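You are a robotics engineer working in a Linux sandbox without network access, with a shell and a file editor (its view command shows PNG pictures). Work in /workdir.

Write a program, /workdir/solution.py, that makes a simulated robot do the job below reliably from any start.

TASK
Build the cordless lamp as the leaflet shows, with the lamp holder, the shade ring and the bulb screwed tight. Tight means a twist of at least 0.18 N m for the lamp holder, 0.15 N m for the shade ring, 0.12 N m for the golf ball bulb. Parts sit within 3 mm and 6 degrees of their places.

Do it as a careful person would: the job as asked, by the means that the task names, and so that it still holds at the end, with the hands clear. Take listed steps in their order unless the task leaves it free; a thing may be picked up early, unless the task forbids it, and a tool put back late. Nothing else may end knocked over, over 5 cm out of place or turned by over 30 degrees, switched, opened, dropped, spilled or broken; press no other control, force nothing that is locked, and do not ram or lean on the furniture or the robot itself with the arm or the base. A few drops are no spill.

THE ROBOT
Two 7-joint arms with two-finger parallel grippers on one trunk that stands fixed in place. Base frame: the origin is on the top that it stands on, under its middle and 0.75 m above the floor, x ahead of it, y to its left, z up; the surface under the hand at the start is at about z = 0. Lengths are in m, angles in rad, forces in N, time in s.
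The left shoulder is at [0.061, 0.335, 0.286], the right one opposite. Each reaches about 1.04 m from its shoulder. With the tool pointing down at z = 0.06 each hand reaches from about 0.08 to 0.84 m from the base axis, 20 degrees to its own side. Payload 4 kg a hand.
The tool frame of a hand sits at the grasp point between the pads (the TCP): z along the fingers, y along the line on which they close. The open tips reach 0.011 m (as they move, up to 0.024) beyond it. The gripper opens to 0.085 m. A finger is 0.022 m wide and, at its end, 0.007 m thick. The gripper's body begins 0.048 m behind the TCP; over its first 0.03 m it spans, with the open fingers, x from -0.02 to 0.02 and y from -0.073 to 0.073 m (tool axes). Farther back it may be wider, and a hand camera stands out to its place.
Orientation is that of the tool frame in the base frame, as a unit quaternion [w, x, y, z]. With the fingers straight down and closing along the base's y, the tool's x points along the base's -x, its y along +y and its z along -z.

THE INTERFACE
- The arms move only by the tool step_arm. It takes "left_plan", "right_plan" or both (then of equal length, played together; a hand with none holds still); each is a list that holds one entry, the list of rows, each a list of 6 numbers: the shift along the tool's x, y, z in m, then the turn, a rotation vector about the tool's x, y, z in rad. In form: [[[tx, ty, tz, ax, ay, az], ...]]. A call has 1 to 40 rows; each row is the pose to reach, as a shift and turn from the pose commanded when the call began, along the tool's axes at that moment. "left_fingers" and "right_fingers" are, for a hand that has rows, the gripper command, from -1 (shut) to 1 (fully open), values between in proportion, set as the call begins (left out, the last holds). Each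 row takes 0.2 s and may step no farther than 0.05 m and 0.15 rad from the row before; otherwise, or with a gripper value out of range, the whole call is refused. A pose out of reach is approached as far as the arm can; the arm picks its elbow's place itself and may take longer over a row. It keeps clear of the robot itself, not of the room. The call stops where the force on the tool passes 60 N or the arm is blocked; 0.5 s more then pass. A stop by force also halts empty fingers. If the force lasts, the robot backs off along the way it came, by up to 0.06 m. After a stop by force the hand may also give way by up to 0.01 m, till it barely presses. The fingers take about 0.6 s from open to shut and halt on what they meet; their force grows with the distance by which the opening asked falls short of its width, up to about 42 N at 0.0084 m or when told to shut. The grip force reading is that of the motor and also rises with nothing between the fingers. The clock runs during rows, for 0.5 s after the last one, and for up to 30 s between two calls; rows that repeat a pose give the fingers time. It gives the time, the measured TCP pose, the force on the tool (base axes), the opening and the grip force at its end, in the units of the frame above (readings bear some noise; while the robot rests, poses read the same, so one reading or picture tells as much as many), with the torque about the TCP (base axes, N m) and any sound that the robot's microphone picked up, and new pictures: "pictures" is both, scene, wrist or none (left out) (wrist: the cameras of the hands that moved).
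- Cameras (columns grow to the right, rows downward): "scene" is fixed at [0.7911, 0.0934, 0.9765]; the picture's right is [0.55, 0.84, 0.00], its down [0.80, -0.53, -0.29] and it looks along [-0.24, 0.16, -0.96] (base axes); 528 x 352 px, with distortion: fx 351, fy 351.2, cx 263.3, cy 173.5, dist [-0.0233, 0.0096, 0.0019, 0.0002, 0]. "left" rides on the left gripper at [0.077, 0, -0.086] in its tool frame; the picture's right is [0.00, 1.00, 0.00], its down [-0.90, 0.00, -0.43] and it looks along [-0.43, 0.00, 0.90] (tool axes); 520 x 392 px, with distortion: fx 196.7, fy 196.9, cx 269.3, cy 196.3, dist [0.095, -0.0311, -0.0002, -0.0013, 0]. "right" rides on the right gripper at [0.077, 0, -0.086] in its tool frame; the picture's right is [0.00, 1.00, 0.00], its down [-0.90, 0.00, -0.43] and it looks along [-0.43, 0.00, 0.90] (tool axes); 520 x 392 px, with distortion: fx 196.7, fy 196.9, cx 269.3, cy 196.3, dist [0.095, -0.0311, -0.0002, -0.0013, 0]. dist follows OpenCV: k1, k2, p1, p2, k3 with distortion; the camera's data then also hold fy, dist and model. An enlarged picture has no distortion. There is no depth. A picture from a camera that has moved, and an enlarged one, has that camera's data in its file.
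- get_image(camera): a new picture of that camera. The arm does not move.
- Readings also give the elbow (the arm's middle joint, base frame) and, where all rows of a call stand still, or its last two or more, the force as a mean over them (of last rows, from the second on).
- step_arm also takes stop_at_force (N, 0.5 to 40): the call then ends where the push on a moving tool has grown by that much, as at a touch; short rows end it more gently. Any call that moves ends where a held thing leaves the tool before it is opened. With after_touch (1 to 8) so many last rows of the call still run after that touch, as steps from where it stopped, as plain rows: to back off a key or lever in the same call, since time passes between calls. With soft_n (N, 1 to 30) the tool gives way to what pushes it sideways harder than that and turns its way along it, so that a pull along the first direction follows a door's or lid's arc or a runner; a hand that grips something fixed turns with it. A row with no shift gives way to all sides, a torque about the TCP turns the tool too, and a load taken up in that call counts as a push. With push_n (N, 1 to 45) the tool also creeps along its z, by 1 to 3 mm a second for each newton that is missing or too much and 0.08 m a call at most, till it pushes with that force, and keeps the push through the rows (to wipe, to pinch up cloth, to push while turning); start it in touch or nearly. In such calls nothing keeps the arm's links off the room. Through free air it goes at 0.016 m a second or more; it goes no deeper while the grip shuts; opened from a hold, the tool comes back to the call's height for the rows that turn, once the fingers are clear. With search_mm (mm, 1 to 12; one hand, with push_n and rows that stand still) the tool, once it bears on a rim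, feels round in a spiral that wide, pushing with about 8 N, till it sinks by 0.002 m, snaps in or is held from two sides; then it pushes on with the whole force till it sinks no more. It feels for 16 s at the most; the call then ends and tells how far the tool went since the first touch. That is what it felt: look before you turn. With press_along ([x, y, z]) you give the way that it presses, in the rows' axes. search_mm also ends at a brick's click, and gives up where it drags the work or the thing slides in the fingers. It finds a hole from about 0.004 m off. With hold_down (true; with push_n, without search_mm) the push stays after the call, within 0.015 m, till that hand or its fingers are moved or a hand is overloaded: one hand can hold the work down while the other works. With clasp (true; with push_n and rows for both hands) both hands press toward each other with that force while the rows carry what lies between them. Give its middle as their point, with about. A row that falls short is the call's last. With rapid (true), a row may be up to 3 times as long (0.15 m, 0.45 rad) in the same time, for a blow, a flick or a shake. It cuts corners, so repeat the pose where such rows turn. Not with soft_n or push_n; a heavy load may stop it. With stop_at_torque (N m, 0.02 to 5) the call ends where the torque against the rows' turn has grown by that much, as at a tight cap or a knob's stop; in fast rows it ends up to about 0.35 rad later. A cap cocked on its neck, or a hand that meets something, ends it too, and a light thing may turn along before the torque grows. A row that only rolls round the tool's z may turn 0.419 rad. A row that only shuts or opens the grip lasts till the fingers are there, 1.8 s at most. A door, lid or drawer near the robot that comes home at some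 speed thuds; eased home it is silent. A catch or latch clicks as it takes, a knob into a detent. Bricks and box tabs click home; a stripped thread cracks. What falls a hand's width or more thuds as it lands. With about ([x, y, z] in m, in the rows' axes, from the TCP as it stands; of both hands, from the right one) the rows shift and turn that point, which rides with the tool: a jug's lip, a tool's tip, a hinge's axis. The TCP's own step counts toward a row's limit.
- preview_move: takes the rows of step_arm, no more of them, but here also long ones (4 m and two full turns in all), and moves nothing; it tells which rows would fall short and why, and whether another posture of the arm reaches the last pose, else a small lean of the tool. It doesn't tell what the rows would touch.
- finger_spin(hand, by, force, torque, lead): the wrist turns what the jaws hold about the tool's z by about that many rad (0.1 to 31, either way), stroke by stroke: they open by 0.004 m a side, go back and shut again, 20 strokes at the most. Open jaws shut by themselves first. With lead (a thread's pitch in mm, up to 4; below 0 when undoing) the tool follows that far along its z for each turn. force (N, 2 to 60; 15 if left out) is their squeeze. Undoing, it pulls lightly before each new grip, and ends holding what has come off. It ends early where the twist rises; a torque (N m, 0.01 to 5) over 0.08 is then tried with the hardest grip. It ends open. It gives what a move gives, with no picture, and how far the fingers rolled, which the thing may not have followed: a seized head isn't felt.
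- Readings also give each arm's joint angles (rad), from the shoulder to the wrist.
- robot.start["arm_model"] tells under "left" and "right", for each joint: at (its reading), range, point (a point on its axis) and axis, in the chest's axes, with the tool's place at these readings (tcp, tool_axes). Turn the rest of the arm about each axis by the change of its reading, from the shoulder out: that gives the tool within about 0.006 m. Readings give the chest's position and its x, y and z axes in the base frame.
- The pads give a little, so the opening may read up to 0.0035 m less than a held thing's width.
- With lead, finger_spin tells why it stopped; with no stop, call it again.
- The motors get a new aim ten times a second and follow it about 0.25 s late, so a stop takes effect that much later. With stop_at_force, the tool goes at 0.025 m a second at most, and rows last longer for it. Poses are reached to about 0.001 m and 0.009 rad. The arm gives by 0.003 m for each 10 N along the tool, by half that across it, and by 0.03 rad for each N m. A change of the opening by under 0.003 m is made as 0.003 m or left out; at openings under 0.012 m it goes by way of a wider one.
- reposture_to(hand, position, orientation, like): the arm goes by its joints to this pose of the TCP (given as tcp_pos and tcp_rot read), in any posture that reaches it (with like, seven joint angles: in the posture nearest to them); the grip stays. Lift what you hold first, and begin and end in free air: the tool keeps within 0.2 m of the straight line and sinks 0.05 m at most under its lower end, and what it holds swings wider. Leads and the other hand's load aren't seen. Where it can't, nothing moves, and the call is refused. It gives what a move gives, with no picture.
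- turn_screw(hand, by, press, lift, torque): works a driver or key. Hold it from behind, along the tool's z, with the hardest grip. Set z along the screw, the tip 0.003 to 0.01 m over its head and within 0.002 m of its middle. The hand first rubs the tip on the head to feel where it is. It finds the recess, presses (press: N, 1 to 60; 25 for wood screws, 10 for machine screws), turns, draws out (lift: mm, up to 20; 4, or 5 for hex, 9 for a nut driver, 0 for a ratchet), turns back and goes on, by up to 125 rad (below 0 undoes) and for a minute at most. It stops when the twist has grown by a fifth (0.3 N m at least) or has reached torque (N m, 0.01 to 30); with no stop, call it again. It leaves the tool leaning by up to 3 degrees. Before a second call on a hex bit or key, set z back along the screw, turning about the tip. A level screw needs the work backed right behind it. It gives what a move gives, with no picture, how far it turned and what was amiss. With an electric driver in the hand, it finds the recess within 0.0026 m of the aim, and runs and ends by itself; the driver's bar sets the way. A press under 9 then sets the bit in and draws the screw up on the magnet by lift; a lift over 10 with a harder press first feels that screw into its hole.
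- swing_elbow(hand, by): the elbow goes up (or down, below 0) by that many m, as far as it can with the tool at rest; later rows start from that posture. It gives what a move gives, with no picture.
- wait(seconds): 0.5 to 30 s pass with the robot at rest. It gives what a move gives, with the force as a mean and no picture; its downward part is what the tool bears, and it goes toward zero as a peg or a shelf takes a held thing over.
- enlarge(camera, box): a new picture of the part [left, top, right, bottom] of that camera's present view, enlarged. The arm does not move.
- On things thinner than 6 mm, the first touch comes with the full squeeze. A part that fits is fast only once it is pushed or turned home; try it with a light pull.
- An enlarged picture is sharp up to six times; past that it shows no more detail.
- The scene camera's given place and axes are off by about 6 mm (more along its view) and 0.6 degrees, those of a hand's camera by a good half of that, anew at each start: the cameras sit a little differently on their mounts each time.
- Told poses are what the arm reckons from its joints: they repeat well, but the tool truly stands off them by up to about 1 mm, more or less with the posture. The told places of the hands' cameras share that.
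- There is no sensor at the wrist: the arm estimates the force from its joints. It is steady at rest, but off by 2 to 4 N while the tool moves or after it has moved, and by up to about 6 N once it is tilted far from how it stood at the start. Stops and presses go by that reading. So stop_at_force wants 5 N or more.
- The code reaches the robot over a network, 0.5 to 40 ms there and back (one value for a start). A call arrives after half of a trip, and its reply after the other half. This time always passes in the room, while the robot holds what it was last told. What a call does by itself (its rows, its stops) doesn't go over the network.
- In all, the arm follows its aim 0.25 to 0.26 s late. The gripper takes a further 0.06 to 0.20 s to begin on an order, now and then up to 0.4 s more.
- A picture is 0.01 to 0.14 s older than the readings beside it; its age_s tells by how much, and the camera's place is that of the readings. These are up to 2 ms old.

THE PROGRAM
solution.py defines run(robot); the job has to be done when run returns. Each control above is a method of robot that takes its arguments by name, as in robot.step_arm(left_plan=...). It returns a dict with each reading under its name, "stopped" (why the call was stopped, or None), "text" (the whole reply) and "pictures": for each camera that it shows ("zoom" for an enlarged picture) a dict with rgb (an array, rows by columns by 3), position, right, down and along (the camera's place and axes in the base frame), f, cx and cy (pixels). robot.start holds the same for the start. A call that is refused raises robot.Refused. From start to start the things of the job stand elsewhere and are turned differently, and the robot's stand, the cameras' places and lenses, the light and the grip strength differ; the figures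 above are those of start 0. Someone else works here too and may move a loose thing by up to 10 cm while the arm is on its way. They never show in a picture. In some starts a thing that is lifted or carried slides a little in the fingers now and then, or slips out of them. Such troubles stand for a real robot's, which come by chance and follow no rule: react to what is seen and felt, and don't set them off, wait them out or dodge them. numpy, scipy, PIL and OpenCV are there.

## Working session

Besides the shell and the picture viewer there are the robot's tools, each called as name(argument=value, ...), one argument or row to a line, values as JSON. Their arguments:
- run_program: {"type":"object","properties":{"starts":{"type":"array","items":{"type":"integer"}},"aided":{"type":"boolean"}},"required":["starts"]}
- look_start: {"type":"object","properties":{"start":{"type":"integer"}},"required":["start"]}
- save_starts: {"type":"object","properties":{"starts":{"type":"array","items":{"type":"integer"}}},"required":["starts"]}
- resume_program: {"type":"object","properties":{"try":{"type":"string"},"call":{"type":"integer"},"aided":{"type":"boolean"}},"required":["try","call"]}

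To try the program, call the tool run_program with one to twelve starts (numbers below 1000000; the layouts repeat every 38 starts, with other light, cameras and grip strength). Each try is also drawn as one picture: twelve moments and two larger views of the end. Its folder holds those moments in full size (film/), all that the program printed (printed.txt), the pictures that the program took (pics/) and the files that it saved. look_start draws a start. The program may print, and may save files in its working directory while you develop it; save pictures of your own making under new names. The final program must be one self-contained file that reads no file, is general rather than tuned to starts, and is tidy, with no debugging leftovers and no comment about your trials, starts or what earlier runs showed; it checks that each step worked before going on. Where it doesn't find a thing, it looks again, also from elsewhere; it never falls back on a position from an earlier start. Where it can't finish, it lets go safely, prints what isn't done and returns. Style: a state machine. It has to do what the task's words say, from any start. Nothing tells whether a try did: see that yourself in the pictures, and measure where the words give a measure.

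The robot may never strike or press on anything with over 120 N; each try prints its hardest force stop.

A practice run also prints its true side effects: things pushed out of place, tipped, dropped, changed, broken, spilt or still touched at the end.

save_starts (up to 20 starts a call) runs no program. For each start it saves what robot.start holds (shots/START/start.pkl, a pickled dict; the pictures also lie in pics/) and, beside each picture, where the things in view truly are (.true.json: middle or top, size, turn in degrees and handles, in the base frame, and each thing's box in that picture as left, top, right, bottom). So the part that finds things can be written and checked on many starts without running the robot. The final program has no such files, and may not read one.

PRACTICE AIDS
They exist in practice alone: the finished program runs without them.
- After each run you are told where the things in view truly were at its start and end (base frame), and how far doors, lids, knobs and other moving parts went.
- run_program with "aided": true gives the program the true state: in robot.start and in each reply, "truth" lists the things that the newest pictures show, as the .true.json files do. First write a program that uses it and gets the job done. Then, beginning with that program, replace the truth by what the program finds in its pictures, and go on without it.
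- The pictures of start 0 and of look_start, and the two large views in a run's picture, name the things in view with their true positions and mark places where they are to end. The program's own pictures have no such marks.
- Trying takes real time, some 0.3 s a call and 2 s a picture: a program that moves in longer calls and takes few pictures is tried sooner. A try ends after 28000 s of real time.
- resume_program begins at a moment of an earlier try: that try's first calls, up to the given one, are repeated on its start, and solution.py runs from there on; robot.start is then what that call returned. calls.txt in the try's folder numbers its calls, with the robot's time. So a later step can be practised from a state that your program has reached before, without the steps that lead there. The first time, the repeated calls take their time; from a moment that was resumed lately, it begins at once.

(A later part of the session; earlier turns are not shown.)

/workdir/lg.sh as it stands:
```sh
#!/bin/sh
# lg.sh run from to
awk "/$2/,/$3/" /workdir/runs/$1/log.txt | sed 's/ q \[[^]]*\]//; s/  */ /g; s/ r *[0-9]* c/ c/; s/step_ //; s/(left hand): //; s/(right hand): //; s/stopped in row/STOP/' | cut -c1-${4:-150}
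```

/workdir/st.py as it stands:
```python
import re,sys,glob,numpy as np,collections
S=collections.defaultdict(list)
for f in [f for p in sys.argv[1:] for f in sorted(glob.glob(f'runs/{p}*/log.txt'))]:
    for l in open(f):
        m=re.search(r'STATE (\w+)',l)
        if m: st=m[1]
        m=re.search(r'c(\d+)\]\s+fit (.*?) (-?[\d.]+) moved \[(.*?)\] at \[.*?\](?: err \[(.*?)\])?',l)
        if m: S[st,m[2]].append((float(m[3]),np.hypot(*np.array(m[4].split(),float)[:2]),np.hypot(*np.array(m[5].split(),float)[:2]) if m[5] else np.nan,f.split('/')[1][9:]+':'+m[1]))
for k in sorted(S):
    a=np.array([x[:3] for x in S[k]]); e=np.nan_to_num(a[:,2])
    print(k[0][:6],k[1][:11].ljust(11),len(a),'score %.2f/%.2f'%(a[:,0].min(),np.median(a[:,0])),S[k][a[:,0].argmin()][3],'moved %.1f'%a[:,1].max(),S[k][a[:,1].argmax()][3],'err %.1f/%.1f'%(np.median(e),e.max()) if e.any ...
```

View /workdir/v/a.png

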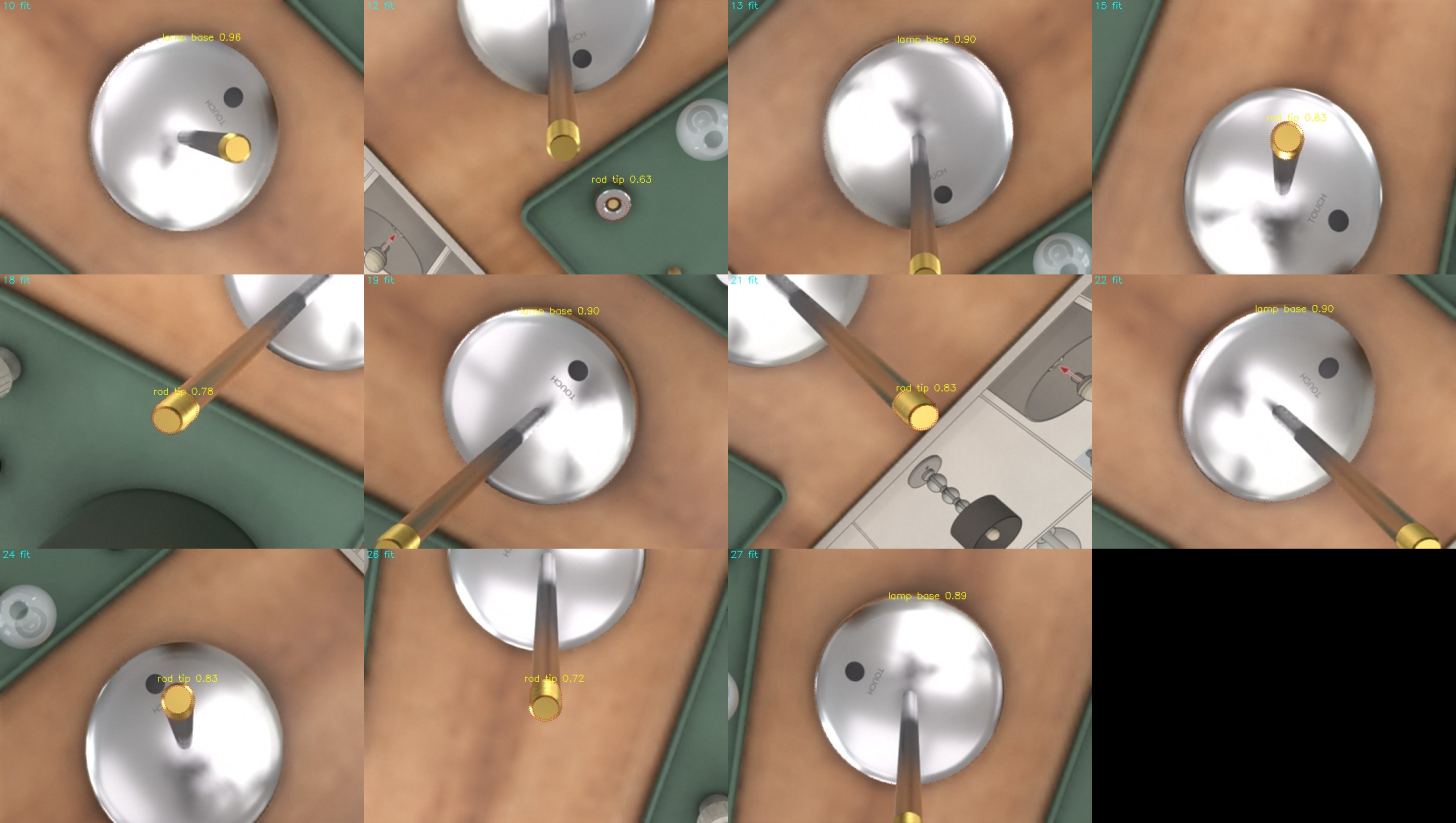

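```bash
cd /workdir && ./lg.sh 022_start3 'STATE screw shade ring' 'STATE check shade ring' 130 | grep -B2 TWIST | grep -v '^--' | sed "s/{'fingers': /{/" | awk '{printf "%s%s", $0, (NR%3?" | ":"\n")}' | sed 's/\[ *[0-9.]* c[0-9]*\]//g; s/p \[ *[-0-9.]* *[-0-9.]* */z /g' | cut -c1-210; grep -h "DOT\|SPOKE" runs/022_start17/log.txt | sed 's/  */ /g' | tr '\n' ' '; echo; ./lg.sh 022_start14 'STATE regrip' 'STATE lower' 150 | sed "s/{'fingers': /{/"
```

```text
 8 {} z 284.7] F [0.1 3.7 0.5] Mz 0.02 w 40.2 20.0  |  3 {0.129} z 283.6] F [-1.4 0.5 -0.6] Mz 0.02 w 48.0 0.1  |  TWIST 0.00 at 3.20 [3.2 0.001 0. ]
 8 {} z 282.8] F [ 0.1 2.7 -1.7] Mz -0.12 w 40.2 19.9  |  3 {0.129} z 282.8] F [ 0.5 1.9 -1.2] Mz 0.13 w 48.0 0.0  |  TWIST -0.25 at 6.40 [3.2 0.001 0. ]
 8 {} z 282. ] F [-2.2 2.1 0.4] Mz 0.11 w 39.8 19.9  |  3 {0.129} z 282.2] F [-1.2 1.2 -0.5] Mz 0.07 w 48.0 0.0  |  TWIST 0.04 at 9.60 [3.2 0.001 0. ]
 8 {} z 281.3] F [-1.1 2.8 0.6] Mz 0.02 w 39.8 19.5  |  3 {0.129} z 280.7] F [-0.6 1.1 -0.9] Mz 0.1 w 48.0 0.1  |  TWIST -0.08 at 12.80 [3.2 0.001 0. ]
 8 {} z 279.8] F [-1.3 2.7 0.5] Mz 0.03 w 40.2 18.6  |  3 {0.129} z 279.6] F [-0.7 0.2 0.6] Mz 0.14 w 48.8 0.0  |  TWIST -0.11 at 16.00 [3.2 0.001 0. ]
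 7 {} z 279.5] F [-2. 2.1 -1.4] Mz 0.06 w 40.2 19.7  |  3 {0.129} z 278.7] F [-0.8 1.3 -0.8] Mz 0.15 w 48.8 0.1  |  TWIST -0.09 at 18.60 [2.6 0.001 0. ]
 3 {} z 278.9] F [ 1.5 0.3 -1.2] Mz 0.17 w 40.2 19.8  |  3 {0.129} z 278.9] F [-1.5 1.3 -1.3] Mz 0.06 w 48.8 0.0  |  TWIST 0.11 at 18.85 [0.25 0. 0. ]
 3 {0.129} z 277.5] F [-1.6 1.1 2.9] Mz 0.03 w 48.0 0.1  |  1 {} z 278.7] F [-1.8 2.3 1.6] Mz 0.11 w 48.0 0.1  |  TWIST 0.19 at 19.10 [0.25 0. 0.001]
 3 {0.129} z 276.7] F [0.1 0.3 0.6] Mz 0.09 w 48.0 0.0  |  1 {} z 279.2] F [-0.2 0.1 0.3] Mz -0.03 w 48.0 0.1  |  TWIST 0.09 at 19.35 [0.25 0. 0.002]
 3 {} z 278.8] F [-0.6 1.5 -0.1] Mz 0.26 w 39.8 19.9  |  3 {0.129} z 278.8] F [-0.9 1.3 -0.8] Mz 0.02 w 48.0 0.1  |  TWIST 0.24 at 19.60 [0.25 0. 0. ]
 3 {0.129} z 278.5] F [-0.2 -0.2 -1.6] Mz 0.03 w 48.0 0.1  |  1 {} z 278.4] F [-0.3 -0.2 -1.6] Mz 0.01 w 48.0 0.0  |  TWIST 0.23 at 19.85 [0.25 0. 0.001]
 3 {0.129} z 276.7] F [ 0.9 0.8 -0.9] Mz -0.01 w 48.0 0.0  |  1 {} z 279.1] F [-0.2 0.9 -1.5] Mz -0.08 w 48.0 0.0  |  TWIST 0.10 at 20.10 [0.25 0. 0.002]
 3 {} z 278.2] F [ 2.7 1.3 -0.1] Mz 0.16 w 40.2 19.4  |  3 {0.129} z 279.4] F [ 1.6 0.2 -0.7] Mz 0.0 w 48.0 0.0  |  TWIST 0.16 at 21.10 [1. 0. 0.]
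 3 {0.129} z 278. ] F [-0.6 1.4 0.2] Mz 0.05 w 48.8 0.0  |  1 {} z 279. ] F [-1.1 2.6 -0.6] Mz -0.02 w 48.8 0.1  |  TWIST 0.20 at 21.35 [0.25 0. 0.001]
 3 {0.129} z 276.7] F [-1.7 -0.5 -0.6] Mz 0.11 w 48.0 0.1  |  1 {} z 279. ] F [-1.2 -0.2 -1.7] Mz -0.08 w 48.0 0.1  |  TWIST 0.24 at 21.60 [0.25 0. 0.002]
 3 {0.129} z 276. ] F [0.8 1.3 0.4] Mz 0.12 w 48.0 0.0  |  1 {} z 279.3] F [-0.6 -0.6 -1.9] Mz -0.05 w 48.0 0.1  |  TWIST 0.06 at 21.85 [0.25 0. 0.003]
 3 {} z 277.9] F [ 2.2 3.7 -1.1] Mz 0.06 w 40.2 20.3  |  3 {0.129} z 278.7] F [ 0.4 -0.4 -2.4] Mz 0.05 w 48.0 0.1  |  TWIST 0.01 at 22.85 [1. 0. 0.]
 3 {} z 278.5] F [-3.9 1.4 -0.6] Mz 0.3 w 40.2 19.6  |  3 {0.129} z 278.4] F [-2.3 2.1 -1.2] Mz -0.02 w 48.0 0.1  |  TWIST 0.32 at 23.85 [1. 0. 0.]
[ 27.5 r 35 c13] DOT 0.63 32 [121.0] [ 36.4 r 48 c18] DOT 0.94 -72 [121.0] [ 39.3 r 52 c21] DOT 0.66 32 [121.0] [ 48.1 r 64 c26] DOT 1.00 -154 [121.0] [ 694.7 r 1498 c362] DOT 0.56 0 [90.0] [ 717.5 r 1539 c376] SPOKE 118 [28.0] [ 728.4 r 1565 c381] SPOKE 55 [85.0] [ 729.7 r 1570 c383] SPOKE 55 [85.0] [ 730.8 r 1576 c385] SPOKE 55 [85.0] 
[ 835.0 c462] STATE regrip bulb 10
[ 841.5 c463] 29 {} p [618.5 178.5 365. ] F [ 0.8 -3.2 0.2] Mz 0.22 w 34.3 21.4 
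[ 844.2 c464] 11 {} p [582.2 63.5 475.4] F [ 1.6 -2.9 -0.3] Mz 0.23 w 34.3 21.2 
[ 846.3 c465] swing 0 {'by': 0.3} p [582.8 64.3 475.4] F [ 1.1 -2.7 0.3] Mz 0.4 w 34.3 21.6 left hand out of reach, approached as far as the arm can: 
[ 847.9 c466] swing 0 {'by': 0.3} p [582.8 64.3 475.5] F [ 1.5 -2.7 -0.4] Mz 0.41 w 34.3 21.1 left hand out of reach, approached as far as the arm can
[ 853.2 c467] 24 {} p [ 547.6 -120.1 459. ] F [-0.9 -3.1 -0.6] Mz -0.13 w 85.2 0.0 
[ 854.5 c468] 2 {0.059} p [ 547.5 -120.1 459. ] F [-0.8 -3.1 -0.7] Mz -0.12 w 45.1 0.1 
[ 854.5 c469] fit bulb 0.7 moved [-0.2 0.6 0.6] at [587.5 49.3 459.9] err [-0.5 1.3 0.9] tilt 89.4/90
[ 854.5 c469] held True (array([-38.8, 0.1, 18. ]), array([ 1. , -0.009, -0.007]))
[ 856.5 c470] 6 {} p [571. -17. 457.7] F [ 1.7 -3.3 -1.1] Mz 0.29 w 45.1 0.2 
[ 858.6 c471] 8 {'t_force': 7} p [577.8 12.4 458.2] F [ 0. -2.1 -1.3] Mz 0.04 w 45.1 0.1 
[ 860.3 c472] 4 {-0.831} p [577.7 12.5 458.1] F [-0.3 -1.9 -1.9] Mz 0.04 w 12.7 22.1 
[ 861.6 c473] 3 {0.2} p [582.8 64.2 475.2] F [ 1.3 -2.4 -0.2] Mz 0.39 w 51.6 0.0 
[ 864.9 c474] 14 {} p [592. 67.7 459.3] F [ 0.5 -4.2 2.2] Mz -0.67 w 51.6 0.0 
[ 867.0 c475] 4 {-0.318} p [592.2 67.7 459.4] F [ 1. -4.4 2.7] Mz -0.66 w 34.3 20.6 
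[ 868.6 c476] 3 {0.059} p [577.8 12.3 458.2] F [ 0.6 -1.1 -0.3] Mz 0.08 w 45.1 0.1 
[ 871.1 c477] 10 {} p [ 546.9 -119.9 459. ] F [ 2.8 -2.2 -0.7] Mz 0.43 w 45.1 0.0 
[ 876.2 c478] 23 {} p [ 254.3 -393.5 450.9] F [1.5 1.2 0.5] Mz -0.1 w 45.1 0.0 
[ 876.2 c479] fit bulb 0.74 moved [ 0.5 0.5 -1. ] at [588.3 49.6 458.6] err [ 0.3 1.6 -0.4] tilt 90.8/90
[ 876.2 c479] held True (array([-0.2, 0. , 44.4]), array([ 0.025, -0.001, -1. ]))
[ 876.2 c479] STATE align bulb 10
[ 881.9 c480] 25 {} p [401.3 212.6 370.7] F [ 0. -1.9 0.7] Mz 0.12 w 34.3 21.1 
[ 881.9 c481] fit holder's top 0.96 moved [ 0.2 -0.1 0. ] at [464.7 167.5 271. ] err [-0.3 -0.5 27. ] tilt 0.0/0
[ 884.1 c482] 8 {} p [463.7 167.6 332. ] F [ 0.8 -1.5 0.4] Mz -0.21 w 34.3 20.8 
[ 884.1 c483] fit bulb 0.78 moved [ 0.4 -0.1 0.6] at [464.8 167.1 313.2] err [0.8 0.1 1.2] tilt 0.4/1
[ 884.1 c483] held True (array([-0.5, -0.1, 44.9]), array([ 0.024, -0. , -1. ]))
[ 885.3 c484] 3 {} p [465. 167.9 326. ] F [ 0.9 -1.6 0.8] Mz 0.12 w 34.3 21.2 
[ 885.3 c484] STATE lower bulb 10
```

```bash
cd /workdir && python3 t17.py 022 2>&1 | cut -c1-230 | tail -40; python3 st.py 022 | cut -c1-200
```

```text
022_start13 neck sleeve tilt 52 true move [-1.1  0.1  1.4] prior err [ 1.5 -0.   0.1] final err [0.2 0.3 0.1] true tilt [2, 3]
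022_start16 small ball tilt 39 true move [ 0.3 -0.4  1.1] prior err [-4.9 -1.1  3.2] final err [-1.1 -0.  -0.6] true tilt [10, 3, 0]
022_start17 spacer tilt 50 true move [ 0.3 -0.  -0.2] prior err [-0.8  0.2 -0.5] final err [-2.3  0.3  0.7] true tilt [0, 0]
022_start17 lamp holder tilt -3 true move [-0.1  0.3  4.3] prior err [ 0.  -0.7 -0.3] final err [-1.1 -1.1  1. ] true tilt [0, 2, 3, 2]
022_start17 shade tilt -1 true move [ 2.4  0.7 12.1] prior err [ 0.7 -0.7 -1. ] final err [ 0.1  0.3 -2.5] true tilt [1, 1, 3, 2]
022_start18 neck sleeve tilt 50 true move [0.3 0.1 1. ] prior err [-0.6  0.1 -0.2] final err [-1.   0.2  0.2] true tilt [0, 3]
022_start21 medium ball tilt 52 true move [-1.3 -0.1 -1.7] prior err [-1.   1.1 -1.3] final err [0.2 0.5 0.8] true tilt [0, 0, 3]
022_start7 spacer tilt -54 true move [-0.5  0.9 -0.7] prior err [-0.3  1.9 -1.4] final err [ 0.1 -0.3  1.9] true tilt [0, 5]
022_start7 neck sleeve tilt 40 true move [-0.5  0.5 -0.4] prior err [-0.6  2.3 -0.7] final err [-0.2  0.5  0.1] true tilt [0, 0]
022_start7 shade tilt 0 true move [0.6 0.4 0.1] prior err [ 1.2  1.3 -1.8] final err [ 0.5 -0.6 -1.4] true tilt [1, 0]
022_start7 shade ring tilt -1 true move [ 1.1 -0.5  0.1] prior err [ 3.2  1.7 -3.4] final err [-0.1  1.  -0.3] true tilt [0, 1]
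align bulb        11 score 0.70/0.75 7:456 moved 1.9 15:471 err 0.6/1.8
align foot collar 11 score 0.81/0.87 10:68 moved 1.1 18:88 err 0.8/1.2
align holder's to 33 score 0.69/0.86 7:338 moved 1.2 17:520 err 0.6/1.7
align lamp holder 13 score 0.36/0.57 17:273 moved 4.9 17:273 err 1.1/6.0
align large ball  11 score 0.60/0.74 7:91 moved 0.8 7:91 err 0.5/1.2
align medium ball 13 score 0.52/0.80 7:146 moved 0.9 7:146 err 0.6/1.1
align neck sleeve 11 score 0.81/0.85 7:227 moved 0.6 18:256 err 0.5/1.1
align rod tip     88 score 0.49/0.77 16:253 moved 2.5 3:196 err 0.8/1.9
align shade       13 score 0.35/0.65 17:381 moved 8.5 17:381 err 0.9/6.5
align shade ring  11 score 0.63/0.73 7:378 moved 1.5 7:378 err 0.9/1.3
align small ball  15 score 0.58/0.78 21:213 moved 0.9 16:199 err 0.6/1.2
align spacer      22 score 0.71/0.84 16:118 moved 1.8 7:118 err 0.7/2.2
calibr lamp base   84 score 0.68/0.89 21:25 moved 11.8 21:12 err 3.8/7.2
calibr rod tip     126 score 0.58/0.78 11:115 moved 30.9 11:12 err 3.7/31.1
check bulb        11 score 0.66/0.74 10:534 moved 1.5 16:523 err 0.8/1.5
check foot collar 11 score 0.51/0.55 3:72 moved 1.6 3:72 err 0.7/2.1
check lamp holder 11 score 0.79/0.83 7:320 moved 1.6 14:336 err 0.9/1.9
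check large ball  11 score 0.52/0.59 13:99 moved 2.2 3:99 err 0.9/1.7
check medium ball 11 score 0.61/0.65 13:153 moved 1.6 16:154 err 0.8/1.7
check neck sleeve 11 score 0.57/0.63 7:237 moved 1.2 3:234 err 0.5/1.0
check shade       11 score 0.65/0.68 14:367 moved 1.8 13:349 err 0.7/1.3
check shade ring  11 score 0.61/0.74 7:424 moved 1.0 3:491 err 0.8/1.4
check small ball  11 score 0.59/0.66 13:206 moved 1.3 3:207 err 0.6/1.2
check spacer      22 score 0.50/0.56 7:182 moved 1.8 3:181 err 0.8/1.6
find_l lamp base   12 score 0.73/0.92 21:9 moved 6.3 21:9 err 3.8/9.3
grasp bulb        32 score 0.46/0.69 3:498 moved 1.8 13:428 err 0.9/2.5
grasp foot collar 24 score 0.81/0.87 10:64 moved 1.6 17:58 err 0.7/1.9
grasp lamp holder 22 score 0.61/0.76 7:250 moved 1.3 15:254 err 0.9/1.8
grasp large ball  22 score 0.58/0.91 7:87 moved 1.2 17:103 err 0.8/1.4
grasp medium ball 22 score 0.72/0.93 7:136 moved 1.5 15:144 err 0.6/1.4
grasp neck sleeve 23 score 0.80/0.85 10:229 moved 1.5 17:236 err 0.8/1.7
grasp shade       23 score 0.10/0.75 3:356 moved 8.3 3:356 err 0.7/48.3
grasp shade ring  25 score 0.68/0.81 7:368 moved 2.9 7:368 err 0.9/3.1
grasp small ball  22 score 0.72/0.92 16:195 moved 1.6 16:195 err 0.7/1.8
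grasp spacer      46 score 0.65/0.83 7:114 moved 2.5 16:114 err 0.8/3.0
regrip bulb        20 score 0.50/0.67 18:468 moved 2.5 16:476 err 1.5/2.2
screw bulb        22 score 0.68/0.79 7:497 moved 2.5 16:521 err 0.9/1.6
screw lamp holder 22 score 0.64/0.78 14:334 moved 7.5 3:343 err 0.6/1.0
screw shade ring  22 score 0.56/0.72 7:388 moved 2.1 18:447 err 0.8/1.8
```

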